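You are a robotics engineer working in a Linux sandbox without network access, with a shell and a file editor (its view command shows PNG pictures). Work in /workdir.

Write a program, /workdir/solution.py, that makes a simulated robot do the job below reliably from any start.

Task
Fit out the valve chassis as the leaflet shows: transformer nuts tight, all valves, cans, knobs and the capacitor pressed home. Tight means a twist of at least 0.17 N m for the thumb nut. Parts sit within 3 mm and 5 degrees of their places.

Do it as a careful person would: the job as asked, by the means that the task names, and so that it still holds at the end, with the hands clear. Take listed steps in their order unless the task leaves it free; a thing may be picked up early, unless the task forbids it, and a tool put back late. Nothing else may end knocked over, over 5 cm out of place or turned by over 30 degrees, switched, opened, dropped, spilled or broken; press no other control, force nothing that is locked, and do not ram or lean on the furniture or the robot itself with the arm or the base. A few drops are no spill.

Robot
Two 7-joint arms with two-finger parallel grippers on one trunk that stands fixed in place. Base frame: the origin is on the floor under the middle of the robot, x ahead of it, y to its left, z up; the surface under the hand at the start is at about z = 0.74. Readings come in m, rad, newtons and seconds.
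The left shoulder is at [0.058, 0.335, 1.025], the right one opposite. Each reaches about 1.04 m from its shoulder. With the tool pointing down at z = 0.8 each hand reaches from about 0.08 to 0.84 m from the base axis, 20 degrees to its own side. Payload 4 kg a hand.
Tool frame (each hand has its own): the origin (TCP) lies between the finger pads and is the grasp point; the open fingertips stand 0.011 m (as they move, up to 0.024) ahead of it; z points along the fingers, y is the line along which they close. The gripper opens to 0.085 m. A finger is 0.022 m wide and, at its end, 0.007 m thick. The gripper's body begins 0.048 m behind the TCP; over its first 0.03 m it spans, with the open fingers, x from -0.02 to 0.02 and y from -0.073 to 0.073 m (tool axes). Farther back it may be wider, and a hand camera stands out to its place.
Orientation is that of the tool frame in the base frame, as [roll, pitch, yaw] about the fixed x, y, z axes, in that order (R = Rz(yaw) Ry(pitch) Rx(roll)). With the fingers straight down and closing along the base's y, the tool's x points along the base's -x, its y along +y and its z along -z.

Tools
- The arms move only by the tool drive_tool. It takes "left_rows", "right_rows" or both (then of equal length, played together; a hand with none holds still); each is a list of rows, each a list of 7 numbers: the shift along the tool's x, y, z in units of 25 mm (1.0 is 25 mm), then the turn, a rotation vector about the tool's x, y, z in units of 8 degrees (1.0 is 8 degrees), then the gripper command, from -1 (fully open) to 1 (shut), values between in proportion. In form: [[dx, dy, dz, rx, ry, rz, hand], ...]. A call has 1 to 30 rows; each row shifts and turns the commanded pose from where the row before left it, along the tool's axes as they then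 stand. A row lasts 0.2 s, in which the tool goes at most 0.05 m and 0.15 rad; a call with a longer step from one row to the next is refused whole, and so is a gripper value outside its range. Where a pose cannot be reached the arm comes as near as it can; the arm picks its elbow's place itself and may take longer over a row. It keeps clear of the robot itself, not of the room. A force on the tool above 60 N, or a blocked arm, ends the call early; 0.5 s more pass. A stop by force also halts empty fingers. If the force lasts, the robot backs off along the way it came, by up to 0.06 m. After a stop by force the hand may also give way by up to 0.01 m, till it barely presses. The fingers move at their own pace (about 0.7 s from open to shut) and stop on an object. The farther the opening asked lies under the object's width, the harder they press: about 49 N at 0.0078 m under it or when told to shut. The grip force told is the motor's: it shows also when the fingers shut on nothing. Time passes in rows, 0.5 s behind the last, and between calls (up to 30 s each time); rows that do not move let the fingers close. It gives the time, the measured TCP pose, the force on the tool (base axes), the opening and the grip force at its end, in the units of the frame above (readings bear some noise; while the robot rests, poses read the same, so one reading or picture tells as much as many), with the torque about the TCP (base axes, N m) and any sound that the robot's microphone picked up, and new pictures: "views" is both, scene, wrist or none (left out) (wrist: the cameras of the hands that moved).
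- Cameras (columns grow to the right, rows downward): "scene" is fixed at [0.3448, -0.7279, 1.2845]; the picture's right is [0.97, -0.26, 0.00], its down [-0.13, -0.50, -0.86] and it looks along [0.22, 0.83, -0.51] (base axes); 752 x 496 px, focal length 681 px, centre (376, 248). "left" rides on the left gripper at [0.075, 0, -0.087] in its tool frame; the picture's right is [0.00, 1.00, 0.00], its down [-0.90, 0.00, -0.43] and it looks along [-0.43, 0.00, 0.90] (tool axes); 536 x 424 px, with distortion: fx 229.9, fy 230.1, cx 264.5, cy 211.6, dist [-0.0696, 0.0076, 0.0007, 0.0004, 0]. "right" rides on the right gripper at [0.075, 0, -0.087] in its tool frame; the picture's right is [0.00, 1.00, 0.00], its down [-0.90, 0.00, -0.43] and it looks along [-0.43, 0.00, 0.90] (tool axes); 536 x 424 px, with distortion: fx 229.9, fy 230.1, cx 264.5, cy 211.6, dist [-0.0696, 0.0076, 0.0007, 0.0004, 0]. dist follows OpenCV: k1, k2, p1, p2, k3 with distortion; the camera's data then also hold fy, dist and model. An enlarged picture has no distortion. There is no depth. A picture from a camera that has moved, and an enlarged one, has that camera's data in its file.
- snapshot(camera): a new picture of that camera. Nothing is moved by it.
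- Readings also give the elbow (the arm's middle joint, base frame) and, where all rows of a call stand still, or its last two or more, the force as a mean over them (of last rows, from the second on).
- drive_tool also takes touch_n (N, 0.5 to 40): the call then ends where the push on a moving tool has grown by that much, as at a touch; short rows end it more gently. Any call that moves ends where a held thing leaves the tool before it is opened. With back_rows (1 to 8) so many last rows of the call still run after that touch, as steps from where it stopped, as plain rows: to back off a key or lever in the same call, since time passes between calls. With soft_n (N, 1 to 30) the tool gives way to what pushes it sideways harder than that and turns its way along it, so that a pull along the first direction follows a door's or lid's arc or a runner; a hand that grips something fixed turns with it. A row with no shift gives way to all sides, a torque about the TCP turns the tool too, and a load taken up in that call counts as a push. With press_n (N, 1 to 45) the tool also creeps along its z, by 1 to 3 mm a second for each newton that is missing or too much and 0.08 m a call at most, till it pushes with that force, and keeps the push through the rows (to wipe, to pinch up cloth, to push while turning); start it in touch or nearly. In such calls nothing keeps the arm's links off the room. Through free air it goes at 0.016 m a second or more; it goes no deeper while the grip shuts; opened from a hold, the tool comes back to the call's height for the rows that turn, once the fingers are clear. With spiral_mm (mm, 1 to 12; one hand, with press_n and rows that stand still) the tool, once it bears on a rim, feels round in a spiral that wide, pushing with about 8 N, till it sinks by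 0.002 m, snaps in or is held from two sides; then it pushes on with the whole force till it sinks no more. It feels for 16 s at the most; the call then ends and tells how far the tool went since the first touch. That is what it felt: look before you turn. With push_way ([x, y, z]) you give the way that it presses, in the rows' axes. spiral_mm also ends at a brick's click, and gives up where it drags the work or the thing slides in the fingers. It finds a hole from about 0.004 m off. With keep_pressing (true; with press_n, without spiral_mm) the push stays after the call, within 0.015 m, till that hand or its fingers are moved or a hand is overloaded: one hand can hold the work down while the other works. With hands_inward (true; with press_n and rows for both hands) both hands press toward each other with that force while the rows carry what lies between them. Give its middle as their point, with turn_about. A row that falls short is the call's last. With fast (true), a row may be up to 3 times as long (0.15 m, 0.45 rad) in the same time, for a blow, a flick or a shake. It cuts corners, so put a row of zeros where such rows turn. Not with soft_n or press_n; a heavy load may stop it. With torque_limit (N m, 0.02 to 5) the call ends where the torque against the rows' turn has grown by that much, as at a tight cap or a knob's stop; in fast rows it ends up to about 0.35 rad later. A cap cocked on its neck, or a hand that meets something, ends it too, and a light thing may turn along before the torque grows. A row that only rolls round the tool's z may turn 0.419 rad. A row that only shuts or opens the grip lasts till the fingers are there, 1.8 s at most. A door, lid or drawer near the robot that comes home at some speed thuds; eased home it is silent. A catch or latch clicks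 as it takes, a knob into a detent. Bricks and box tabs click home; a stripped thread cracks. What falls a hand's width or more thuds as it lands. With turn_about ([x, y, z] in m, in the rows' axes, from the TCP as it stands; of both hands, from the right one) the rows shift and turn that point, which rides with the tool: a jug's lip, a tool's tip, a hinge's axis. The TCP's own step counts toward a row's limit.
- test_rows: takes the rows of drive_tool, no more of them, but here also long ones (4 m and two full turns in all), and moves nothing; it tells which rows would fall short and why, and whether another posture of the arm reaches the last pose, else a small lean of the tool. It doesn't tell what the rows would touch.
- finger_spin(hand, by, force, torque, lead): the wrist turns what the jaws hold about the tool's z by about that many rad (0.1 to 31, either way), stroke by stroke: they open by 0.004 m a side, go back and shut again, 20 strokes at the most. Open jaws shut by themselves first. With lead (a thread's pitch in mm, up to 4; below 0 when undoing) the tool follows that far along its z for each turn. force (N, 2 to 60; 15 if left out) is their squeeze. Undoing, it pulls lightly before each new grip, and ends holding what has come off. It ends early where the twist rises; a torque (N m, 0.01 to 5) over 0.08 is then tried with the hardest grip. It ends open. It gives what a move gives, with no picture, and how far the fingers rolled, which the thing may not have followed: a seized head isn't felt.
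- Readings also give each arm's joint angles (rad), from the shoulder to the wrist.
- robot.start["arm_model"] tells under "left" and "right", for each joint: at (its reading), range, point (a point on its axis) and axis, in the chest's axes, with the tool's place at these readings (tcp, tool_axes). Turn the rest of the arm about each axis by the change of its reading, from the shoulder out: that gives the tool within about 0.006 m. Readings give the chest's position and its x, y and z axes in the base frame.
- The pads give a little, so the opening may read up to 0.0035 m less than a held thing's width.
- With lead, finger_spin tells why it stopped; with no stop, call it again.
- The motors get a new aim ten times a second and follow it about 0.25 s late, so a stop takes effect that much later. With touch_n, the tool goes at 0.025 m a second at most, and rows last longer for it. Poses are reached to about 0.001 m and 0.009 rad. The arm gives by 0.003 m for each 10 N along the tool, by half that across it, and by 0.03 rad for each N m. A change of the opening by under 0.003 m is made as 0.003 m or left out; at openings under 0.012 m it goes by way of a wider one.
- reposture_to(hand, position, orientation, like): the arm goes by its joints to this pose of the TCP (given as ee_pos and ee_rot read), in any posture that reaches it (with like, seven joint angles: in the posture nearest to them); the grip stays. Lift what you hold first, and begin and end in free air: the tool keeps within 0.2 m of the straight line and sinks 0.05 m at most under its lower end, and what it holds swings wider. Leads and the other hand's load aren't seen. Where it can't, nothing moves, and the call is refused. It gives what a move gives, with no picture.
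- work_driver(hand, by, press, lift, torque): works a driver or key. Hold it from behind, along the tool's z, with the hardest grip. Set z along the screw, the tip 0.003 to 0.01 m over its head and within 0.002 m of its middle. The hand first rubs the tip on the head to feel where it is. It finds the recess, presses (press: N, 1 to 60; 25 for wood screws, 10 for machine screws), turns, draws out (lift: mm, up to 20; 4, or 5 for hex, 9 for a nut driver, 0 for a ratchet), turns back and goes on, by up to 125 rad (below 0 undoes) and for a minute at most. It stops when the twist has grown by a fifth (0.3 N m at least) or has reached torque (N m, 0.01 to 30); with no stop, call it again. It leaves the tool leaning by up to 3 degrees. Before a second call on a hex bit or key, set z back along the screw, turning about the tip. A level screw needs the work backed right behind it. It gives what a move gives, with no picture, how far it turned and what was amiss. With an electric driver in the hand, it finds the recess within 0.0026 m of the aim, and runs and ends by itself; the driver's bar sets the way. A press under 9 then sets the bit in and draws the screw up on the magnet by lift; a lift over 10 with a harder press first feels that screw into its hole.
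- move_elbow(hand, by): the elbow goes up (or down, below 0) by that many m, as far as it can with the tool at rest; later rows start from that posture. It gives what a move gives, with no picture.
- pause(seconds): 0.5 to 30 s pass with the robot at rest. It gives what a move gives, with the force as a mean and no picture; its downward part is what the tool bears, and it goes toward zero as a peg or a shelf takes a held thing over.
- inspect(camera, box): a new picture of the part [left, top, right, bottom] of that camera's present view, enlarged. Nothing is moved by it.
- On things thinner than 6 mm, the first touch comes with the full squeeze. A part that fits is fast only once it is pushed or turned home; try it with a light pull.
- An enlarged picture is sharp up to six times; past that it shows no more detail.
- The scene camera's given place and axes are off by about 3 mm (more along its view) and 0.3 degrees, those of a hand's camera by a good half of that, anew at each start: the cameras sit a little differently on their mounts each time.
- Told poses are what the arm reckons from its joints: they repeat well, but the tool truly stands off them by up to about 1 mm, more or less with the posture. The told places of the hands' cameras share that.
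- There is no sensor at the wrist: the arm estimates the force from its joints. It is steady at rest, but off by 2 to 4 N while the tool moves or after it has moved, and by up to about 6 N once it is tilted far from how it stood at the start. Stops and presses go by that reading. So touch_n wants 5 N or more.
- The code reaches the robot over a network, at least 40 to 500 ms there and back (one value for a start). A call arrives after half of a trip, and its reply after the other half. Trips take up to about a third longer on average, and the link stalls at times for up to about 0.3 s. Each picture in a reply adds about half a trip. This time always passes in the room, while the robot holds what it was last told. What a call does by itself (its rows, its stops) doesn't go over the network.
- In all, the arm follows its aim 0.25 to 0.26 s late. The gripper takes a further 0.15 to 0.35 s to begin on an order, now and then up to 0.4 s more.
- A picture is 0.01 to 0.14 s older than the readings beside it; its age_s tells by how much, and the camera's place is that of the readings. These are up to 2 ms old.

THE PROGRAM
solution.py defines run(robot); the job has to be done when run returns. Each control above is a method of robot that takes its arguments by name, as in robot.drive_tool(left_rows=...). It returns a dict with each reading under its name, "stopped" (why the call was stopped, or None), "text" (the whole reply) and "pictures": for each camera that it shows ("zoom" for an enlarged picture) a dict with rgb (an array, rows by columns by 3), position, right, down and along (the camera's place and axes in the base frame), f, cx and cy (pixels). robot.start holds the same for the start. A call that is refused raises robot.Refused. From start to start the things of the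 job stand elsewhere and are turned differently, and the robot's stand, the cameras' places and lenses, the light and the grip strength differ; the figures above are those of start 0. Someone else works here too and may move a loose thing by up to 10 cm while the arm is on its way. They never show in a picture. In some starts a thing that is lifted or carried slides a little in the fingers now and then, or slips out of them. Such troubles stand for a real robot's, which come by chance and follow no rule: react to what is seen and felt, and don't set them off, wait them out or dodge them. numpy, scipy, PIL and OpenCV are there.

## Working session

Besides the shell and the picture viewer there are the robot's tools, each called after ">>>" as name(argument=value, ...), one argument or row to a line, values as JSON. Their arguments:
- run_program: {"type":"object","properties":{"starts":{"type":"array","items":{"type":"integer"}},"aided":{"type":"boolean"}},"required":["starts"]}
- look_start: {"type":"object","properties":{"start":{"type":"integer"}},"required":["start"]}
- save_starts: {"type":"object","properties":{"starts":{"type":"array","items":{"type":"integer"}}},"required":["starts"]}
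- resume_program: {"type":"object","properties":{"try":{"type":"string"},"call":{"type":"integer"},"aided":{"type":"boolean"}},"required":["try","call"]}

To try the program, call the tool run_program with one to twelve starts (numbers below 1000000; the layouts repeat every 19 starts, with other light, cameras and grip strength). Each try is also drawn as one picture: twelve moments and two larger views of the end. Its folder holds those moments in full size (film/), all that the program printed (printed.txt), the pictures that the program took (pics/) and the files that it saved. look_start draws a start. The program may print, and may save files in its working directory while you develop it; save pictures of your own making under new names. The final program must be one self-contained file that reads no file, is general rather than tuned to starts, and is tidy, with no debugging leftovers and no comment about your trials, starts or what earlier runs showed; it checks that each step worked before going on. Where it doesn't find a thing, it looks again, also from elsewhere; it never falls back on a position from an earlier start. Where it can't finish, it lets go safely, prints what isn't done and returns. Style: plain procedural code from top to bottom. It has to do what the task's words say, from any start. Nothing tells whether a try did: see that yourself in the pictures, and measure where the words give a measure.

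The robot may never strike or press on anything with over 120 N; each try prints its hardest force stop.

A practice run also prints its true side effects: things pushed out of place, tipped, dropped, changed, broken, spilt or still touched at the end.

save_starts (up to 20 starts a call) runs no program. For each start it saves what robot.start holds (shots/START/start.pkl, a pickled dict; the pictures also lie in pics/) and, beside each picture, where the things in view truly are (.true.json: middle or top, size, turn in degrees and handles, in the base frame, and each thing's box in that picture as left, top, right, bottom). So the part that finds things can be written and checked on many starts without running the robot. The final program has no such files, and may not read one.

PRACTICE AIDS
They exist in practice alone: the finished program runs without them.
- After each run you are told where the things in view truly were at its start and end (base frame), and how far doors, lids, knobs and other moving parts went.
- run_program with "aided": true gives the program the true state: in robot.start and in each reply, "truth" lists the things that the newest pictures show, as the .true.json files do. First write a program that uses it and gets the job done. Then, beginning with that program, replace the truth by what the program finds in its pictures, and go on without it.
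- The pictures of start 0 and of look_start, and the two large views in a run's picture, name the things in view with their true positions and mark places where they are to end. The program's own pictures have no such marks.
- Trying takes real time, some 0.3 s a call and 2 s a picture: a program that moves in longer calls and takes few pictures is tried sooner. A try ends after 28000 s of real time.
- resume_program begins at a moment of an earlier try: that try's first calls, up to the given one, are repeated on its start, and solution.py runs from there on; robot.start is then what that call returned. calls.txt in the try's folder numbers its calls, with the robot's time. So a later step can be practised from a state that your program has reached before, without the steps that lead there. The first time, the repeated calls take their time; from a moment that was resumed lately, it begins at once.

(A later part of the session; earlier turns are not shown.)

```bash
cd /workdir; sed -n 200,400p src/40_find.py; cat src/50_look.py
```

```text
                poses.append(thing(kind, back_project(view, pixel, TABLE + base + half_height(kind, axes)), axes))
    return poses


def overlap(a, b):
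    """Whether two parts would take up the same room."""
    core = a.centre + np.linspace(-0.33, 0.33, 7)[:, None] * SHAPES[a.kind].length * a.axes[:, 2]
    return clearance(core, solids_of(b)) < 0.5 * SHAPES[a.kind].radius


def views_of(views, part, known, most, scale, half=0.09):
    """Top views round a part, from the cameras nearest above it that see it past the known things."""
    neighbours = [item for item in known if item.kind in PARTS and np.linalg.norm(item.centre - part.centre) < 0.12]
    solids, ray = [solid for item in neighbours for solid in solids_of(item)], np.linspace(0.02, 0.1, 9)[:, None]
    near = sorted(views, key=lambda view: awkwardness(view, part.centre))[:most + 1]
    near = near[:1] + [view for view in near[1:] if margin_in(view, part.centre) >= 50]
    clear = [view for view in near if clearance(part.centre + ray * unit(view.position - part.centre), solids) > 0]
    return [set_background(top_view(view, part.centre, half, scale), known) for view in (clear or near)[:most]]


def brightness_at(view, points):
    pixels = project(view, points).astype(np.float32)
    return cv2.remap(view.image[..., 2], pixels[..., 0], pixels[..., 1], cv2.INTER_LINEAR)


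def base_shows(view, can):
    """Whether the end of a lying can that is taken for its base shows thin bright pins, or a dark opening."""
    model, axis = SHAPES[can.kind], can.axes[:, 2]
    across = can.centre - axis * model.length / 2 + np.linspace(-0.012, 0.012, 61)[:, None] * np.cross(UP, axis)
    if not model.pins:
        return brightness_at(view, across[16:-16] + np.linspace(-0.005, 0.005, 7)[:, None, None] * UP).mean() < -1.55
    profile = brightness_at(view, across + np.linspace(0.001, 0.005, 9)[:, None, None] * axis).mean(0, keepdims=True)
    return (profile - cv2.morphologyEx(profile, cv2.MORPH_OPEN, np.ones((1, 13))))[0, 7:-7].max() > 0.3


def wafer_brightness(view, valve):
    """How bright a lying valve is all across, just above its pins, where the pale wafer should be."""
    model, axis, angles = SHAPES[valve.kind], valve.axes[:, 2], np.linspace(-0.7, 0.7, 15)
    facing = tool_axes(view.position - valve.centre, axis).T[:2]
    arc = model.radius * np.column_stack([np.cos(angles), np.sin(angles)]) @ facing
    arcs = valve.centre + (np.linspace(0.005, 0.012, 15)[:, None, None] - model.length / 2) * axis + arc
    return min(np.convolve(np.percentile(brightness_at(view, arcs), 25, axis=1), np.ones(5) / 5, "valid").max(), 0.3)


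def right_way_round(views, known, part):
    """A lying valve with its base at the end where the pictures show it."""
    if not is_lying(part) or not SHAPES[part.kind].dome:
        return part
    view = min(views, key=lambda view: awkwardness(view, part.centre))
    top, = views_of([view], part, known, 1, 1400)
    ways = [match(top, way, 0.008) for way in (part, flipped(part))]
    return max(ways, key=lambda way: way.fit + 0.3 * wafer_brightness(view, way))


def collar_shows(view, nut):
    """Whether more than a narrow hole breaks the even face of a nut that stands on end."""
    face = top_view(view, nut.centre + 0.008 * UP, 0.0095, 4000).image
    face = face[np.hypot(*np.indices(face.shape[:2]) - len(face) // 2) <= len(face) // 2]
    return (np.linalg.norm((face - np.median(face, axis=0)) * [0.2, 0.2, 1], axis=1) > 0.3).mean() > 0.145


def right_way_up(view, known, part):
    """A flat part resting in the way that fits the picture best; in a tie, as it was thought to."""
    foot, pixel = part.centre[2] - half_height(part.kind, part.axes), project(view, part.centre)
    coarse, fine = (views_of([view], part, known, 1, scale, 0.07) for scale in (600, 2000))
    ways = [thing(part.kind, back_project(view, pixel, foot + half_height(part.kind, axes)), axes)
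            for axes in resting_turns(part.kind)]
    ways = [best_of([match_all(coarse, way, 0.012) for way in group])
            for _, group in groupby(ways, lambda way: np.round(way.axes[2]).tolist())]
    ways += [flipped(way) for way in ways if is_lying(way)]
    ways = [refine(fine, way, 0.005, (6, 3, 1.5) if has_heading(way) else ()) for way in ways]
    best = max(ways, key=lambda way: way.fit + 0.01 * (way.axes[:, 2] @ part.axes[:, 2] > 0.7))
    if best.kind == "nut" and not is_lying(best):
        best.axes = turn([np.pi * collar_shows(view, best), 0, 0])
    return best


def merit(part):
    """A match's fit beside what is usual for its kind, less a doubt where it rests in an unlikely way."""
    doubt = 0.05 * capsized(part) if part.kind in FLAT_PARTS else 0.15 * (not is_lying(part))
    return part.fit / USUAL_FIT.get(part.kind, 0.85) - doubt


def rests_soundly(job, part):
    """Whether a part's lowest point is at the height of what lies under it."""
    foot = part.centre[2] - half_height(part.kind, part.axes)
    return on_bench(job, part.centre) and abs(foot - floor_at(job, part.centre)) < 0.01


def candidates_at(job, views, view, place, kinds, known):
    """The likeliest parts, of these kinds, to be what a picture shows at a place."""
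    top = set_background(top_view(view, place, 0.11, 330), known)
    rough = []
    for kind in kinds:
        matches = [match(top, pose, SHAPES[kind].length / 3 + 0.01) for pose in resting_poses(job, kind, view, place)]
        matches = sorted((part for part in matches if part.fit > 0.1), key=merit, reverse=True)
        for lying in (True, False):
            rough += islice((part for part in matches if is_lying(part) == lying and rests_soundly(job, part)), 1)
    return [refine(views_of(views, part, known, 2, 700), part, 0.006, (6, 3)) for part in sorted(rough, key=merit)[-4:]]


def likeliest_set(candidates, credits, wanted):
    """The candidates of the highest credit in all that neither overlap nor outnumber their kind."""
    if not candidates:
        return []
    clashes = [np.isin(range(len(candidates)), (i, j)) for (i, a), (j, b) in combinations(enumerate(candidates), 2)
               if np.linalg.norm(a.centre - b.centre) < 0.07 and (overlap(a, b) or overlap(b, a))]
    kinds = [[part.kind == kind for part in candidates] for kind in wanted]
    limits = np.array(kinds + clashes, float), 0, [*wanted.values()] + [1] * len(clashes)
    chosen = milp(-np.array(credits), integrality=1, bounds=(0, 1), constraints=limits).x
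    return [part for part, taken in zip(candidates, chosen) if taken > 0.5]


def times_missed(job, part):
    """How often a part of this kind was looked for here in vain."""
    return sum(ghost.kind == part.kind and overlap(part, ghost) for ghost in job.ghosts)


def credit_of(job, part):
    """How far a matched part is to be believed."""
    caps_a_valve = part.kind == "screening can" and part.axes[2, 2] > 0.5
    if any(overlap(part, other) and not (caps_a_valve and other.kind == "small valve") for other in fitted_parts(job)):
        return -1.0
    return merit(part) - 0.15 * times_missed(job, part) - 0.1 * on_chassis(job, part)


def strange_spots(job, views, known, least):
    """The spots on the bench that the known things leave unexplained, each with the picture that shows it."""
    whole = bench_map(views, TABLE + 0.012, 500, known)
    blobs = cv2.GaussianBlur(cv2.erode(np.minimum(whole.strange, 5), np.ones((3, 3))), (0, 0), 3)
    seeds = (blobs == cv2.dilate(blobs, np.ones((13, 13)))) & (blobs > least)
    return [(views[i], place) for i, place in zip(whole.witness[seeds], whole.places[seeds]) if on_bench(job, place)]


def find_parts(job, views):
    """The loose parts: ever fainter spots are tried against each kind of which too few are found beyond doubt."""
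    def others(part):
        return fixtures(job) + [other for other in found if other is not part]

    wanted = {kind: SHAPES[kind].count - sum(fitted == kind for fitted, _ in job.fitted) for kind in PARTS}
    found, tried = [], [refine(views_of(views, part, fixtures(job), 2, 700), part, 0.004, (3,)) for part in job.loose]
    for faintest, least in ((0.7, 0.55), (0.4, 0.4), (0.1, 0.25)):
        sure = [part for part in found if credit_of(job, part) > 0.72]
        missing = [kind for kind in PARTS if sum(part.kind == kind for part in sure) < wanted[kind]]
        if not missing:
            break
        for view, place in strange_spots(job, views, fixtures(job) + sure, faintest):
            tried += candidates_at(job, views, view, place, missing, fixtures(job) + sure)
        for _ in range(2):
            likely = [part for part in tried if credit_of(job, part) > least]
            found = likeliest_set(likely, [credit_of(job, part) - 0.9 * least for part in likely], wanted)
            for part in found:
                part.fit = min(part.fit, match_all(views_of(views, part, others(part), 2, 700), part, 0.004).fit + 0.15)
    for i, part in enumerate(found):
        tops = views_of(views, part, others(part), 2, 1200)
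        found[i] = refine(tops, right_way_round(views, others(part), part), 0.004, (3, 1.5))
    return found


# ---------------------------------------------------------------- looking

def look(job, hand, point, zoom=2.0):
    """An enlarged picture round a point."""
    position, axes = pose_of(job, hand)
    local = ((point - position) @ axes - CAMERA_AT) @ CAMERA_AXES
    half = np.round(PICTURE_SIZE / 2 / zoom)
    middle = np.round(np.clip(local[:2] / local[2] * FOCAL + PICTURE_SIZE / 2, half, PICTURE_SIZE - half))
    reply = job.robot.inspect(camera=hand, box=np.r_[middle - half, middle + half].astype(int).tolist())
    return make_view(reply["pictures"]["zoom"], hand, job.mount[hand])


def viewpoint(hand, spot, distance, roll=0.0):
    """A pose from which the hand's camera sees a spot past the fingers, as nearly from above as the arm allows."""
    outward = unit((spot - SHOULDER[hand]) * [1, 1, 0])
    poses = []
    for lean in np.radians([0, -7, 7, -14, 14, 21, 28, 35]):
        axes = turn(lean * np.cross(outward, UP)) @ tool_axes(yawed(roll) @ outward, -UP)
        poses.append((spot - axes @ (distance * unit([-0.12, 0, 1]) + CAMERA_AT), axes))
    return min(poses, key=lambda pose: max(strain(hand, pose), 0.8))


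def sweep(job):
    """Pictures of the whole bench, taken with both hands, from other spots each time."""
    ahead, aside = [(0, 0), (0.04, -0.06), (-0.03, 0.04)][job.sweeps % 3]
    job.sweeps += 1
    views = []
    for i, y in enumerate((0.55, 0.35, 0.15)):
        for x in (0.42, 0.62, 0.82)[::(-1) ** i]:
            spots = {"left": np.array([x + ahead, min(y + aside, 0.55), TABLE]),
                     "right": np.array([x + ahead, y + aside - 0.6, TABLE])}
            travel(job, {hand: viewpoint(hand, spots[hand], 0.36) for hand in HANDS}, LOOK_SLACK)
            views += [look(job, hand, spots[hand]) for hand in HANDS]
    return views


def calibration_views(job):
    """The chassis seen by each hand with its wrist rolled both ways, which shows how the camera sits."""
    views = []
    for hand in HANDS:
        spots = [spot_on(job.chassis, x, 0, PLATE) for x in (-40, 40)]
        spot = min(spots, key=lambda spot: np.linalg.norm(spot - SHOULDER[hand]))
        for roll in (1.9, -1.9):
            send(job, hand, viewpoint(hand, spot, 0.27, roll), LOOK_SLACK)
            views.append(look(job, hand, spot))
    return views


def survey(job):
    """Find the chassis, what stands round it and all loose parts anew."""
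    job.opening = dict.fromkeys(HANDS, 0.06)
    views = sweep(job)
    locate_chassis(job, views)
    find_bench(job, views)
    if not job.calibrated:
        views += calibration_views(job)
        for reach in (0.008, 0.003):
            job.calibrated = fit_chassis(job, views, reach, calibrate=True) > 15
    for kind in RACK_HOLES:
        found = find_large(views, kind, SHAPES[kind].length, fixtures(job))
        if found.fit > 0.5:
            tops = views_of(views, found, fixtures(job), 3, 900, 0.14)
            job.furniture.append(refine(tops, found, 0.006, (1, 0.5, 0.25)))
    job.loose = find_parts(job, views)


def find_chassis_again(job, hand):
    """Look with the free hand all round the place where the chassis was last seen."""
    spots = [spot_on(job.chassis, x, 0, PLATE) for x in (-110, 0, 110)]
    views = []
    for spot in spots:
        send(job, hand, viewpoint(hand, spot, 0.36), LOOK_SLACK)
        views.append(look(job, hand, spot))
    locate_chassis(job, views)


def look_closely(job, hand, part):
    """Check a part from near by, and correct its place and its turn. Gives the picture."""
    view = look(job, hand, part.centre)
    known = fixtures(job) + [other for other in job.loose if other is not part]
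    tops = views_of([view], part, known, 1, 1500)
    found = refine(tops, part, 0.015, (9, 5, 3, 1.5, 0.7) if has_heading(part) else ())
    if part.kind in FLAT_PARTS:
        found = right_way_up(view, known, found)
    in_place = np.linalg.norm(found.centre - part.centre) < 0.006
    if found.fit < (0.3 if in_place else 0.45) - 0.12 * on_chassis(job, part) - 0.08 * times_missed(job, part):
        job.ghosts.append(part)
        raise Trouble(f"the {part.kind} is no longer where it was")
    found = refine(tops, right_way_round([view], known, found), 0.005, (1.5, 0.7) if has_heading(found) else ())
    part.centre, part.axes = found.centre, found.axes
    return view


def look_at_end(job, hand, can):
    """Find out which end of a lying can or flat part is its base, by a slanting look at the end that shows best."""
    model, solids, options = SHAPES[can.kind], obstacles(job, can), []
    for way, aside in product((can, flipped(can)), (0, -0.3, 0.3, -0.6, 0.6)):
        axis = way.axes[:, 2]
        sight, end = unit(0.5 * axis + aside * np.cross(UP, axis) - UP), can.centre - axis * model.length / 2
        hidden = max(0.008 - clearance(end - np.linspace(0.002, 0.15, 30)[:, None] * sight, solids), 0)
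        for angle, back in product(np.radians(np.arange(0, 360, 30)), (0.15, 0.45)):
            axes = tool_axes(heading(angle), sight) @ turn([0, back, 0])
            pose = end - 0.24 * sight - axes @ CAMERA_AT, axes
            cost = 10 * strain(hand, pose) ** 4 + 1000 * hidden + abs(aside) + apart(job.aim[hand], pose)[1]
            options.append((cost, pose, way))
    options.sort(key=lambda option: option[0])
    _, pose, way = next((option for option in options if room_at(solids, [option[1]], FULL_OPEN) > 0.02), options[0])
    can.axes = way.axes
    send(job, hand, pose, LOOK_SLACK)
    view = look_closely(job, hand, can)
    if can.kind not in FLAT_PARTS and not base_shows(view, can):
        can.centre, can.axes = can.centre + can.axes[:, 2] * 0.0065 * (model.pins > 0), flipped(can).axes
```

```bash
cd /workdir; cat src/60_plan.py
```

```text
# ---------------------------------------------------------------- choosing grasps

def hold_of(part, pose):
    """A part's place in the frame of the tool that takes it. The jaws centre it and turn it square to themselves."""
    position, axes = pose
    own = axes.T @ part.axes
    if part.kind != "transformer" and abs(own[1, 2]) < 0.5:
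        own = tool_axes(np.cross([0, 1, 0], own[:, 2]), own[:, 2])
    across = own[:, np.abs(own[1]).argmax()]
    squaring = turn(swing(across, np.round(across[1]) * np.array([0, 1, 0])))
    return thing(part.kind, (part.centre - position) @ axes * [1, 0, 1], squaring @ own)


def carrying(hold, centre, axes):
    """The tool pose that puts a held part at this place."""
    tool = axes @ hold.axes.T
    return centre - tool @ hold.centre, tool


def carried(hold, pose):
    return thing(hold.kind, pose[0] + pose[1] @ hold.centre, pose[1] @ hold.axes)


def tipped(hold):
    """How a held part stands when the tool leans as far as it may toward righting it."""
    leaning = [tool_axes(heading(0), -UP) @ turn([0, lean, 0]) @ hold.axes for lean in (-np.pi / 4, np.pi / 4)]
    return max(leaning, key=lambda axes: axes[2, 2])


def grip_lines(part):
    """Where the jaws can close on a part: a cost, the point between them, their direction and the width there."""
    model, axis = SHAPES[part.kind], part.axes[:, 2]
    if part.kind == "transformer":
        return [(2.0 * (half > 0.03), part.centre, sign * way, 2 * half)
                for half, way in zip(solids_of(part)[0][2], part.axes.T) if abs(way[2]) < 0.5 for sign in (1, -1)]
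    if not is_lying(part):
        point = part.centre + UP * (model.length / 2 - model.dome - 0.003)
        return [(0.0, point, heading(angle), 2 * model.radius) for angle in np.radians(np.arange(0, 360, 20))]
    across = np.cross(UP, axis)
    near_base = model.length / 2 if part.kind in FLAT_PARTS else max(model.length - model.dome - 0.041, 0.01)
    places = [(0.0, near_base), (0.7, near_base + 0.007), (1.0, max(near_base - 0.012, 0.009)),
              (1.2, model.length / 2), (1.5, model.length - model.dome - 0.008)]
    lines = [(cost, part.centre + (place - model.length / 2) * axis, sign * across, 2 * model.radius)
             for (cost, place), sign in product(places, (1, -1))]
    if model.length < FULL_OPEN - 0.008:
        for aside, skew, sign in product((0, -0.004, 0.004, -0.007, 0.007), (0, -0.2, 0.2), (1, -1)):
            cost = 3.0 + 200 * abs(aside) + 8 * abs(skew)
            lines.append((cost, part.centre + aside * across, sign * yawed(skew) @ axis, model.length))
    return lines


def grasps(job, part):
    """The ways to take a part that keep the fingertips off what it rests on, the plainest first."""
    floor, ways = floor_at(job, part.centre), []
    for cost, point, closing, width in grip_lines(part):
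        round_across = is_lying(part) and part.kind != "transformer" and abs(closing @ part.axes[:, 2]) < 0.5
        rolls = (0, -12, 12, -22, 22) if round_across else (0,)
        upright = tool_axes(np.cross(UP, closing), -UP)
        for roll, pitch, slack in product(rolls, (0, -15, 15, -30, 30, -45, 45), (0.014, 0.007)):
            axes = upright @ turn([np.radians(roll), 0, 0]) @ turn([0, np.radians(pitch), 0])
            opening = min(width + slack, FULL_OPEN)
            droop = 0.011 * abs(axes[2, 0]) + (opening / 2 + 0.008) * abs(axes[2, 1])
            deep = min((point[2] - floor - 0.0015 - droop) / -axes[2, 2], 0.015 if is_lying(part) else 0.022)
            for depth, shallow in ((deep, 0.0), (0.004 if is_lying(part) else 0.6 * deep, 1.0)):
                if 0.003 <= depth <= deep:
                    pose = point + axes[:, 2] * (depth - tip_ahead(width)), axes
                    failures = sum(alike(pose, failed, 0.006, 0.15) for failed in job.failed_grasps)
                    total = cost + abs(pitch) / 25 + abs(roll) / 8 + shallow + (slack < 0.01) + 3 * failures
                    ways.append(SimpleNamespace(cost=total, pose=pose, opening=opening, width=width))
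    return sorted(ways, key=lambda way: way.cost)


def crowding(room):
    return np.inf if room < 0.0015 else 4 * max(0.0, 1 - room / 0.006)


def effort(job, hand, *poses):
    """A cost for poses near the arm's limits, or near one that it has failed to reach."""
    load = strain(hand, *poses)
    failures = sum(alike(pose, goal, 0.05, 0.3) for pose in poses for goal in job.unreached)
    return np.inf if load > 1 else 2 * load + 2 * (load > 0.96) + 3 * failures


def overreach(hand, pose, kind):
    """A cost for holding a part so far out that the arm would sag under it."""
    return 150 * apart(pose, within_reach(hand, pose, kind))[0]


def hover_rise(job, kind, place):
    """How far above its place a part has to be to pass over all that stands on the chassis."""
    highest = max([91] + [z + 500 * SHAPES[other].length for other, (_, _, z) in job.fitted])
    return (highest + 16 - place[2]) / 1000 + SHAPES[kind].length / 2


def best_placing(job, hand, hold, place):
    """The best turn, about the upright, in which a held part can be brought home; and its cost."""
    best = np.inf, None
    if hold.axes[2, 2] > (-0.999 if hold.kind == "nut" else -0.85 if hold.kind == "transformer" else -0.88):
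        return best
    solids, rise = obstacles(job), hover_rise(job, hold.kind, place)
    opening = 2 * SHAPES[hold.kind].radius + 0.008 if abs(hold.axes[1, 1]) < 0.5 or hold.kind != "transformer" else 0.08
    for angle in np.radians(np.arange(0, 360, 180 if hold.kind == "transformer" else 15)):
        pose = carrying(hold, spot_on(job.chassis, *place), job.chassis.axes @ yawed(angle))
        above = shifted(pose, (rise - 0.01) * UP)
        cost = effort(job, hand, pose, above) + overreach(hand, above, hold.kind) + 0.2 * abs(posture(hand, pose)[2])
        if cost < best[0]:
            lowest = shifted(pose, 0.006 * UP) if hold.kind == "nut" else pose
            cost += crowding(clearance(hand_points(lowest, opening), solids) - 0.001)
            best = min(best, (cost, angle), key=lambda option: option[0])
    return best


def best_receiving(job, hand, kind, taken, place):
    """The best hold from above, on a part whose lower `taken` metres lie in the other hand; and its cost."""
    model, best = SHAPES[kind], (np.inf, None)
    shaft, pads = model.length - model.dome, UP * (tip_ahead(2 * model.radius) - 0.008)
    for lean, grip in product(np.radians([0, -8, 8, -16, 16, -24, 24]), (0.026, 0.018)):
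        tips = max(shaft - grip, taken + 0.011 * abs(np.sin(lean)))
        held = shaft - tips
        cost = 10 * abs(lean) + 120 * (0.026 - held)
        if cost < best[0] and held > 0.008:
            axes = turn([0, np.pi + lean, 0])
            hold = thing(kind, pads + axes[:, 2] * (model.length / 2 - tips - 0.008), axes)
            best = min(best, (cost + best_placing(job, hand, hold, place)[0], hold), key=lambda option: option[0])
    return best


def onward(job, hand, hold, place, memo):
    """What can follow a grasp: its cost, and the hold for the other hand if the part is to be handed over."""
    slope, model = hold.axes[2, 2], SHAPES[hold.kind]
    if hold.kind not in FLAT_PARTS and -0.05 < slope < 0.75 and abs(hold.axes[1, 2]) < 0.5:
        crossing = model.length / 2 - hold.centre[0] / hold.axes[0, 2]
        key = hand, round(crossing + 0.015 + 0.01 * slope, 3)
        if key not in memo:
            memo[key] = best_receiving(job, OTHER[hand], hold.kind, key[1], place)
        return 1 + memo[key][0], memo[key][1]
    key = hand, *np.round(hold.centre, 3), *np.round(hold.axes.ravel(), 2)
    if key not in memo:
        memo[key] = best_placing(job, hand, hold, place)[0]
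    return memo[key], None


def solids_round(job, part):
    """The solids near a part, but for the one that it rests on."""
    floor = floor_at(job, part.centre)
    return [solid for solid in obstacles(job, part)
            if clearance(part.centre[None], [solid]) < 0.25 and abs(solid[0][2] + solid[2][-1] - floor) > 0.001]


def plan_pick(job, part, place):
    """The best hand and grasp for a part. Where none leads on to `place`, the part is to be put aside first."""
    solids, best, memo = solids_round(job, part), SimpleNamespace(cost=np.inf), {}
    for way in grasps(job, part):
        for hand in HANDS if way.cost < best.cost else ():
            hover, lifted = backed_off(way.pose, 0.065), shifted(way.pose, 0.025 * UP)
            distance, angle = apart(job.aim[hand], hover)
            cost = way.cost + effort(job, hand, way.pose, hover, lifted) + overreach(hand, lifted, part.kind)
            cost += min(8 * distance + 4 * angle, 1.0) + 0.1 * angle
            if cost < best.cost:
                hold = hold_of(part, way.pose)
                further, receiving = onward(job, hand, hold, place, memo) if place else (np.inf, None)
                cost += min(further, DETOUR) + (10 - 10 * tipped(hold)[2, 2] if capsized(part) else 0)
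            if cost < best.cost:
                cost += crowding(clearance(hand_points(way.pose, way.opening), solids))
            if cost < best.cost:
                best = SimpleNamespace(cost=cost, part=part, hand=hand, way=way, hover=hover, hold=hold,
                                       receiving=receiving, aside=further > DETOUR)
    return best


def plan_nudge(job, part):
    """A hand, a pose with its shut fingertips on top of a part, and the shift that gives the part most room."""
    model, solids = SHAPES[part.kind], solids_round(job, part)
    core = part.centre + np.linspace(-0.4, 0.4, 5)[:, None] * model.length * part.axes[:, 2]
    shifts = [0.035 * heading(angle) for angle in np.radians(np.arange(0, 360, 15))]
    shift = max(shifts, key=lambda shift: sum(clearance(core + share * shift, solids) for share in (0.15, 0.4, 0.8)))
    top, options = part.centre + UP * half_height(part.kind, part.axes), []
    for hand, angle, pitch in product(HANDS, np.radians(np.arange(0, 360, 20)), np.radians([0, -20, 20, -40, 40])):
        axes = tool_axes(heading(angle), -UP) @ turn([0, pitch, 0])
        pose = top - axes @ lowest_tip(axes), axes
        poses = [pose, shifted(pose, shift), shifted(pose, 0.06 * UP)]
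        cost = effort(job, hand, *poses) + 3 * abs(pitch) + abs(unit(shift) @ axes[:, 1])
        options.append((cost + crowding(room_at(solids, poses, 0.0)) if cost < np.inf else cost, hand, pose))
    cost, hand, pose = min(options, key=lambda option: option[0])
    if cost == np.inf:
        raise Trouble(f"the fingers can't get at the {part.kind}")
    return hand, pose, shift


def plan_handover(job, giver, receiving):
    """Poses for both hands, in a V low over the free bench, and the pose from which the taking hand comes in."""
    hold, taker, solids, options = job.hold[giver], OTHER[giver], obstacles(job), []
    rise = np.pi / 4 - np.arcsin(hold.axes[2, 2]) / 2
    pointing = np.array([0, SIDE[taker] * np.cos(rise), np.sin(rise)])
    axes = tool_axes(np.cross([1.0, 0, 0], pointing), pointing)
    opening, beyond_top = 2 * SHAPES[hold.kind].radius + 0.028, (SHAPES[hold.kind].dome + 0.05) * pointing
    for x, y, z in product((0.37, 0.43, 0.49, 0.55, 0.61), np.arange(-0.35, 0.31, 0.05), (0.82, 0.86, 0.9, 0.95)):
        centre = np.array([x, y, z])
        giving = min((carrying(hold, centre, axes @ yawed(angle)) for angle in (0, np.pi)),
                     key=lambda pose: pose[1][2, 2])
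        taking = max((carrying(receiving, centre, axes @ yawed(angle)) for angle in (np.pi / 2, -np.pi / 2)),
                     key=lambda pose: pose[1][0, 0])
        off_chassis = clearance(np.array([[x, y, TABLE + 0.01]]), solids_of(job.chassis)[:1])
        cost = effort(job, giver, giving) + effort(job, taker, taking, shifted(taking, beyond_top)) + 10 * z
        cost += 25 * max(0.1 - off_chassis, 0) + 10 * max(0.43 - x, 0) + 2 * np.linalg.norm(centre - job.aim[giver][0])
        options.append((cost, giving, taking))
    for cost, giving, taking in sorted(options, key=lambda option: option[0]):
        waiting = shifted(taking, beyond_top)
        if cost < np.inf and room_at(solids, [giving, backed_off(giving, 0.06), taking, waiting], opening) > 0.02:
            return giving, taking, waiting
    raise Trouble("there is no room to hand the part over")


def plan_aside(job, hand, pickers):
    """A pose that sets the held part down in the open, in easy reach of one of the `pickers`."""
    hold, solids, options = job.hold[hand], obstacles(job), []
    height, size = TABLE + half_height(hold.kind, hold.rest), np.linalg.norm(SHAPES[hold.kind].points, axis=2).max()
    for x, y in product(np.arange(0.34, 0.72, 0.03), np.arange(-0.42, 0.55, 0.03)):
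        centre = np.array([x, y, height])
        free = clearance(np.array([[x, y, TABLE + 0.01]]), solids) - size
        stretch = min(abs(np.linalg.norm((centre - SHOULDER[picker])[:2]) - 0.51) for picker in pickers)
        cost = 100 * max(0.05 - free, 0) + 100 * max(stretch - 0.15, 0) + 2 * np.linalg.norm(centre - job.aim[hand][0])
        for angle in np.radians(np.arange(0, 360, 45)) if free > 0.015 else ():
            pose = carrying(hold, centre, yawed(angle) @ hold.rest)
            turning = 0.2 * apart(job.aim[hand], pose)[1]
            options.append((cost + effort(job, hand, pose, shifted(pose, 0.05 * UP)) + turning, pose))
    opening = min(job.now[hand + "_width"] + 0.014, FULL_OPEN)
    for cost, pose in sorted(options, key=lambda option: option[0]):
        if cost < np.inf and clearance(hand_points(pose, opening), solids) > 0.008:
            return pose
    raise Trouble("there is no room to put the part down")


def pickers_for(job, kind, place):
    """The hands that can take a part from a handy spot and get it to its place."""
    if kind in FLAT_PARTS:
        axes = turn([0, np.pi, 0]) @ yawed(np.pi / 2 * (kind == "transformer"))
        hold = thing(kind, UP * (0.0255 - SHAPES[kind].length / 2), axes)
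        costs = {hand: best_placing(job, hand, hold, place)[0] for hand in HANDS}
    else:
        costs = {hand: best_receiving(job, OTHER[hand], kind, 0.025, place)[0] for hand in HANDS}
    return [hand for hand in HANDS if costs[hand] <= min(costs.values()) + 2]
```

```bash
cd /workdir; cat src/70_act.py src/90_run.py
```

```text
# ---------------------------------------------------------------- handling parts

def heard(job, sound):
    return sound in job.now.get("heard", "")


def close_on(job, hand, width):
    """Shut the jaws. Tells whether they hold something of this width; if not, they open again and back off."""
    if -0.0033 < set_grip(job, hand, 0.0) - width < 0.06 * width:
        return True
    let_go(job, hand, max(width + 0.01 - job.now[hand + "_width"], 0.006))
    glide(job, hand, backed_off(job.aim[hand], 0.05))
    return False


def feel_toward(job, hand, goal):
    """Go gently to a pose; if something is in the way, back out."""
    start = job.aim[hand]
    if glide(job, hand, goal, touch_n=10) and apart(job.aim[hand], goal)[0] > 0.004:
        glide(job, hand, start)
        raise Trouble("something is in the way of the fingers")


def take_hold(job, hand, part, rest):
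    """Note how a part sits in the jaws, and how it would rest if it were put down."""
    job.hold[hand] = hold_of(part, pose_of(job, hand))
    job.hold[hand].rest = rest


def lift(job, hand, part):
    """Raise the part in the jaws, gently. Tells whether it came up, and goes back if it proves to be fast."""
    start, most = job.aim[hand], 20 if part.kind == "transformer" else 9
    if glide(job, hand, within_reach(hand, shifted(start, 0.025 * UP), part.kind), touch_n=most):
        glide(job, hand, start)
        return False
    job.failed_grasps.pop()
    return True


def pick(job, plan, place):
    """Look at the part from above its grasp, choose the grasp again by what is seen, and take the part."""
    part = plan.part
    ends_unknown = place and is_lying(part) and not SHAPES[part.kind].dome
    for _ in range(5):
        job.opening[plan.hand] = plan.way.opening
        if ends_unknown:
            look_at_end(job, plan.hand, part)
        else:
            send(job, plan.hand, plan.hover)
            look_closely(job, plan.hand, part)
        ends_unknown, earlier, plan = False, plan, plan_pick(job, part, place)
        if plan.cost == np.inf:
            job.failed_grasps.append(earlier.way.pose)
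            raise Trouble(f"there is no room for the fingers round the {part.kind}")
        if alike(job.aim[plan.hand], plan.hover, 0.025, 0.3):
            break
    else:
        raise Trouble(f"the {part.kind} looks different each time")
    hand, pose = plan.hand, plan.way.pose
    job.opening[hand] = plan.way.opening
    job.failed_grasps.append(pose)
    glide(job, hand, backed_off(pose, 0.035))
    feel_toward(job, hand, pose)
    if not close_on(job, hand, plan.way.width):
        job.ghosts.append(part)
        raise Trouble(f"the jaws did not close on a {part.kind}")
    job.loose = [other for other in job.loose if other is not part]
    take_hold(job, hand, part, tipped(plan.hold) if capsized(part) else carried(plan.hold, pose).axes)
    return plan


def nudge(job, part):
    """Draw a hemmed-in part toward the open, with the shut fingertips lightly on top of it."""
    hand, pose, shift = plan_nudge(job, part)
    job.opening[hand] = 0.0
    send(job, hand, shifted(pose, 0.06 * UP))
    if glide(job, hand, shifted(pose, -0.008 * UP), touch_n=6) and height_above(job, hand, pose) < 0.008:
        touching = shifted(job.aim[hand], -0.003 * UP)
        drive(job, {hand: [touching] + line_to(touching, shifted(touching, shift), 0.004)}, soft_n=12)
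    withdraw(job, hand, 0.05)


def put_aside(job, hand, pickers):
    """Set the held part down on the bench."""
    hold, pose = job.hold[hand], plan_aside(job, hand, pickers)
    send(job, hand, shifted(pose, 0.03 * UP))
    glide(job, hand, shifted(pose, -0.012 * UP), touch_n=7)
    let_go(job, hand, 0.014)
    job.loose.append(carried(hold, pose))
    withdraw(job, hand, 0.05)


def hand_over(job, giver, receiving):
    """The other hand takes the part over its top. Both pairs of jaws centre it, one across the other."""
    taker, model = OTHER[giver], SHAPES[receiving.kind]
    giving, taking, waiting = plan_handover(job, giver, receiving)
    job.opening[taker] = 2 * model.radius + 0.028
    travel(job, {giver: giving, taker: waiting})
    feel_toward(job, taker, taking)
    if not close_on(job, taker, 2 * model.radius):
        raise Trouble(f"the other hand did not get hold of the {receiving.kind}")
    take_hold(job, taker, carried(job.hold[giver], pose_of(job, giver)), np.eye(3))
    let_go(job, giver, 0.02)
    glide(job, giver, backed_off(giving, 0.06))


# ---------------------------------------------------------------- fitting parts

def approach(job, hand, place):
    """Carry the held part over its place and measure the chassis from there. Gives the pose that brings it home.

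    If too little of the chassis shows there, the other hand looks for it."""
    hold = job.hold[hand]
    rise = hover_rise(job, hold.kind, place) * UP
    for looked_round in (False, True):
        angle = best_placing(job, hand, hold, place)[1]
        if angle is None:
            raise Trouble(f"the place of the {hold.kind} is out of reach")
        planned = carrying(hold, spot_on(job.chassis, *place), job.chassis.axes @ yawed(angle))
        send(job, hand, within_reach(hand, shifted(planned, rise)))
        view = look(job, hand, spot_on(job.chassis, *place[:2], PLATE), zoom=1.15)
        if fit_chassis(job, [view], 0.008, [carried(hold, pose_of(job, hand))]) >= 2 or looked_round:
            break
        find_chassis_again(job, OTHER[hand])
    home = carrying(hold, spot_on(job.chassis, *place), job.chassis.axes @ yawed(angle))
    glide(job, hand, within_reach(hand, shifted(home, rise)))
    return home


def height_above(job, hand, home):
    return job.now[hand + "_ee_pos"][2] - home[0][2]


def lower(job, hand, home, entry, force):
    """Go down till the part, which may first touch `entry` above its home, bears on something."""
    glide(job, hand, within_reach(hand, shifted(home, (entry + 0.012) * UP)))
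    glide(job, hand, shifted(home, -0.012 * UP), touch_n=force)


def push(job, hand, way, force, rows, **options):
    """Press with this force. Unless the call ends in a stop, the arm's aim is left beyond the tool by its give."""
    start = job.aim[hand]
    stopped = drive(job, {hand: [start] * rows}, press_n=force, push_way=(way @ start[1]).tolist(), **options)
    job.give = way * (0.0 if stopped else max(job.now[hand + "_force"][2], 0) / ARM_STIFFNESS)


def press(job, hand, force, rows=5):
    """Press down, slanting toward the shoulder against the arm's outward give. Tells whether something snapped in."""
    push(job, hand, unit(PRESS_SLANT * unit((SHOULDER[hand] - job.aim[hand][0]) * [1, 1, 0]) - UP), force, rows)
    return heard(job, "snap")


def withdraw(job, hand, rise):
    """Go straight up from where the tool stands."""
    start = pose_of(job, hand)
    job.aim[hand], job.give = shifted(job.aim[hand], job.give), np.zeros(3)
    drive(job, {hand: [start] + line_to(start, within_reach(hand, shifted(start, rise * UP)), 0.025)})
    job.aim[hand] = pose_of(job, hand)


def drop_over_stud(job, hand, home, entry, seated, force):
    """Lower a part over its stud, feeling round for it till the part is no more than `seated` above its home."""
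    for _ in range(3):
        lower(job, hand, home, entry, force)
        if height_above(job, hand, home) > seated:
            push(job, hand, -UP, 10, 3, spiral_mm=3)
        if height_above(job, hand, home) < seated + 0.002:
            return
        withdraw(job, hand, 0.015)
    raise Trouble(f"the {job.hold[hand].kind} does not go over its stud")


def seat_transformer(job, hand, home):
    drop_over_stud(job, hand, home, 0.046, 0.012, 12)
    let_go(job, hand, 0.01)


def set_nut_on(job, hand, home):
    """Set the nut on its stud and run it down."""
    drop_over_stud(job, hand, home, 0.011, 0.0072, 6)
    nut = carried(job.hold[hand], pose_of(job, hand))
    let_go(job, hand, 0.008)
    withdraw(job, hand, 0.003)
    job.turned = 0.0
    tighten(job, hand, nut.centre, home[1])


def tighten(job, hand, centre, axes):
    """Take a nut on its stud by its upper part, and turn it till it has run down the thread and is tight."""
    height = TABLE + 0.0906 + tip_ahead(0.025)
    feel_toward(job, hand, (np.array([*centre[:2], height]), axes))
    for _ in range(6):
        job.now = job.robot.finger_spin(hand=hand, by=20, force=15, torque=0.25, lead=0.8)
        job.aim[hand], job.opening[hand] = pose_of(job, hand), job.now[hand + "_width"]
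        job.turned += job.now["fingers rolled"]
        stop = job.now["stopped"] or ""
        if "nothing" in stop or job.opening[hand] < 0.028:
            break
        if "twist" in stop and job.turned > 15:
            return
        if "twist" in stop:
            job.now = job.robot.finger_spin(hand=hand, by=-3, force=30)
            job.aim[hand] = pose_of(job, hand)
        elif job.aim[hand][0][2] < height - 0.0045:
            glide(job, hand, shifted(job.aim[hand], (height - 0.004 - job.aim[hand][0][2]) * UP))
    let_go(job, hand, 0.034 - job.now[hand + "_width"])
    raise Trouble("the nut did not run down its stud")


def press_harder(job, hand, home):
    """Press a part that stands in its socket for longer and, if need be, with more force than the jaws can hold.

    A valve then slides up in them till the palm bears on its dome; a flat top is pressed with the fingertips."""
    part = carried(job.hold[hand], home)
    model = SHAPES[part.kind]
    if press(job, hand, GRIP_SHARE * job.now[hand + "_grip_force"], rows=10):
        return let_go(job, hand, 0.008)
    if not model.dome:
        on_top = part.centre + model.length / 2 * UP - home[1] @ lowest_tip(home[1]), home[1]
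        let_go(job, hand, 0.008)
        withdraw(job, hand, 0.02 - height_above(job, hand, on_top))
        set_grip(job, hand, 0.0)
        lower(job, hand, on_top, 0.002, 6)
        if height_above(job, hand, on_top) < -0.008:
            raise Trouble(f"the {part.kind} did not stay in its socket")
    if not heard(job, "snap") and not press(job, hand, 45, rows=15):
        raise Trouble(f"the {part.kind} does not snap in")
    if model.dome:
        let_go(job, hand, 0.008)


def press_home(job, hand, home):
    """Press the held part in. If it doesn't snap in, try all round, and press harder where it is in its socket."""
    hold, heights = job.hold[hand], []
    entry = {"screening can": 0.054, "knob": 0.011}.get(hold.kind, 0.0065)
    offsets = [np.zeros(3)] + [0.0022 * heading(angle) for angle in np.radians([0, 180, 60, 240, 120, 300])]
    offsets += [far * offset for far in (2, 3) for offset in offsets[1:3]]
    for offset in offsets * 2:
        goal = shifted(home, home[1] @ offset * [1, 1, 0])
        lower(job, hand, goal, entry, 6)
        touched, force = height_above(job, hand, home), GRIP_SHARE * job.now[hand + "_grip_force"]
        if touched < 0.03 and (heard(job, "snap") or press(job, hand, force)):
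            return let_go(job, hand, 0.008)
        heights.append(height_above(job, hand, home))
        sank = heights[-1] < max(0.001, min(max(touched, *heights[-3:]) - 0.0023, 0.011))
        lowest = len(heights) >= len(offsets) and heights[-1] < min(min(heights) + 0.0006, max(heights) - 0.001)
        if touched < 0.03 and (sank or lowest or hold.kind == "screening can"):
            return press_harder(job, hand, goal)
        if len(heights) == len(offsets) and (np.ptp(heights) < 0.001 or min(heights) > 0.03):
            break
        withdraw(job, hand, 0.01)
    raise Trouble(f"the {hold.kind} does not find its socket")


def finish_in_place(job, hand, part, kind, place):
    """A part that is fast at its place is pressed as far home as it goes; a nut has caught its thread."""
    try:
        if part.kind != kind or np.linalg.norm(part.centre - spot_on(job.chassis, *place)) > 0.012:
            raise Trouble(f"the {part.kind} does not come up")
        if kind == "nut":
            let_go(job, hand, 0.008)
            tighten(job, hand, part.centre, tool_axes(job.aim[hand][1][:, 0], -UP))
        else:
            with suppress(Trouble):
                press_harder(job, hand, job.aim[hand])
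    finally:
        if job.hold[hand]:
            let_go(job, hand, 0.008)
        withdraw(job, hand, 0.06)
    job.fitted.append((kind, place))


def install(job, hand, place):
    """Bring the held part to its place and make it fast there."""
    kind = job.hold[hand].kind
    home = approach(job, hand, place)
    try:
        {"transformer": seat_transformer, "nut": set_nut_on}.get(kind, press_home)(job, hand, home)
    finally:
        withdraw(job, hand, max(hover_rise(job, kind, place) - height_above(job, hand, home), 0.01))
    if heard(job, "pop"):
        raise Trouble(f"the {kind} came out again")
    job.fitted.append((kind, place))


# ---------------------------------------------------------------- the job

def choose_pick(job, kind, place):
    """The easiest part of this kind, or else a neighbour that has to go first; and the place that it is meant for."""
    parts = [part for part in job.loose if part.kind == kind]
    if not parts:
        raise Trouble(f"no loose {kind} is to be seen")
    in_the_way = [part for part in parts if on_chassis(job, part)]
    centres = np.array([part.centre for part in parts])
    neighbours = [other for other in job.loose if other.kind != kind and clearance(centres, solids_of(other)) < 0.06]
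    for choice, goal in ((in_the_way, place), (parts, place), (neighbours, None)):
        hopeful = [part for part in choice
                   if sum(np.linalg.norm(pose[0] - part.centre) < 0.05 for pose in job.failed_grasps) < 3]
        plans = [plan for plan in (plan_pick(job, part, goal) for part in hopeful) if plan.cost < np.inf]
        if plans:
            return min(plans, key=lambda plan: plan.cost), goal
    job.failed_grasps = []
    nudge(job, parts[0])
    raise Trouble(f"the {kind} had to be drawn into the open")


def fit_part(job, kind, place):
    """Fetch a part of this kind, by way of a handier spot if need be, and fit it at its place."""
    for _ in range(5):
        plan = pick(job, *choose_pick(job, kind, place))
        if not lift(job, plan.hand, plan.part):
            return finish_in_place(job, plan.hand, plan.part, kind, place)
        if plan.aside:
            put_aside(job, plan.hand, pickers_for(job, kind, place))
            if capsized(plan.part):
                raise Trouble(f"the {plan.part.kind} had to be tipped over")
            continue
        if plan.receiving:
            hand_over(job, plan.hand, plan.receiving)
        return install(job, OTHER[plan.hand] if plan.receiving else plan.hand, place)
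    raise Trouble(f"no grasp brings the {kind} to its place")


def free_hands(job):
    """Put down whatever the hands still hold."""
    for hand in HANDS:
        if job.hold[hand]:
            put_aside(job, hand, HANDS)


def run(robot):
    """Take the leaflet's steps one by one. After any setback, look the whole bench over and try again."""
    job = SimpleNamespace(robot=robot, now=robot.start, chassis=None, furniture=[], loose=[], fitted=[], wall=0.67,
                          ghosts=[], failed_grasps=[], unreached=[], sweeps=0, calibrated=False, give=np.zeros(3),
                          turned=0.0, mount={hand: np.zeros(6) for hand in HANDS}, hold=dict.fromkeys(HANDS),
                          opening=dict.fromkeys(HANDS, FULL_OPEN))
    job.aim = {hand: pose_of(job, hand) for hand in HANDS}
    unsure, setbacks = True, 0
    while len(job.fitted) < len(STEPS) and setbacks < 12:
        try:
            if unsure:
                free_hands(job)
                survey(job)
            fit_part(job, *STEPS[len(job.fitted)])
            unsure, setbacks = False, 0
        except (Trouble, robot.Refused) as trouble:
            print(f"Setback: {trouble}.")
            unsure, setbacks = True, setbacks + 1
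    for kind, _ in STEPS[len(job.fitted):]:
        print(f"Not done: {kind}.")
    try:
        free_hands(job)
        travel(job, {hand: parked(job, hand) for hand in HANDS})
    except (Trouble, robot.Refused) as trouble:
        print(f"The hands are not clear: {trouble}.")
```

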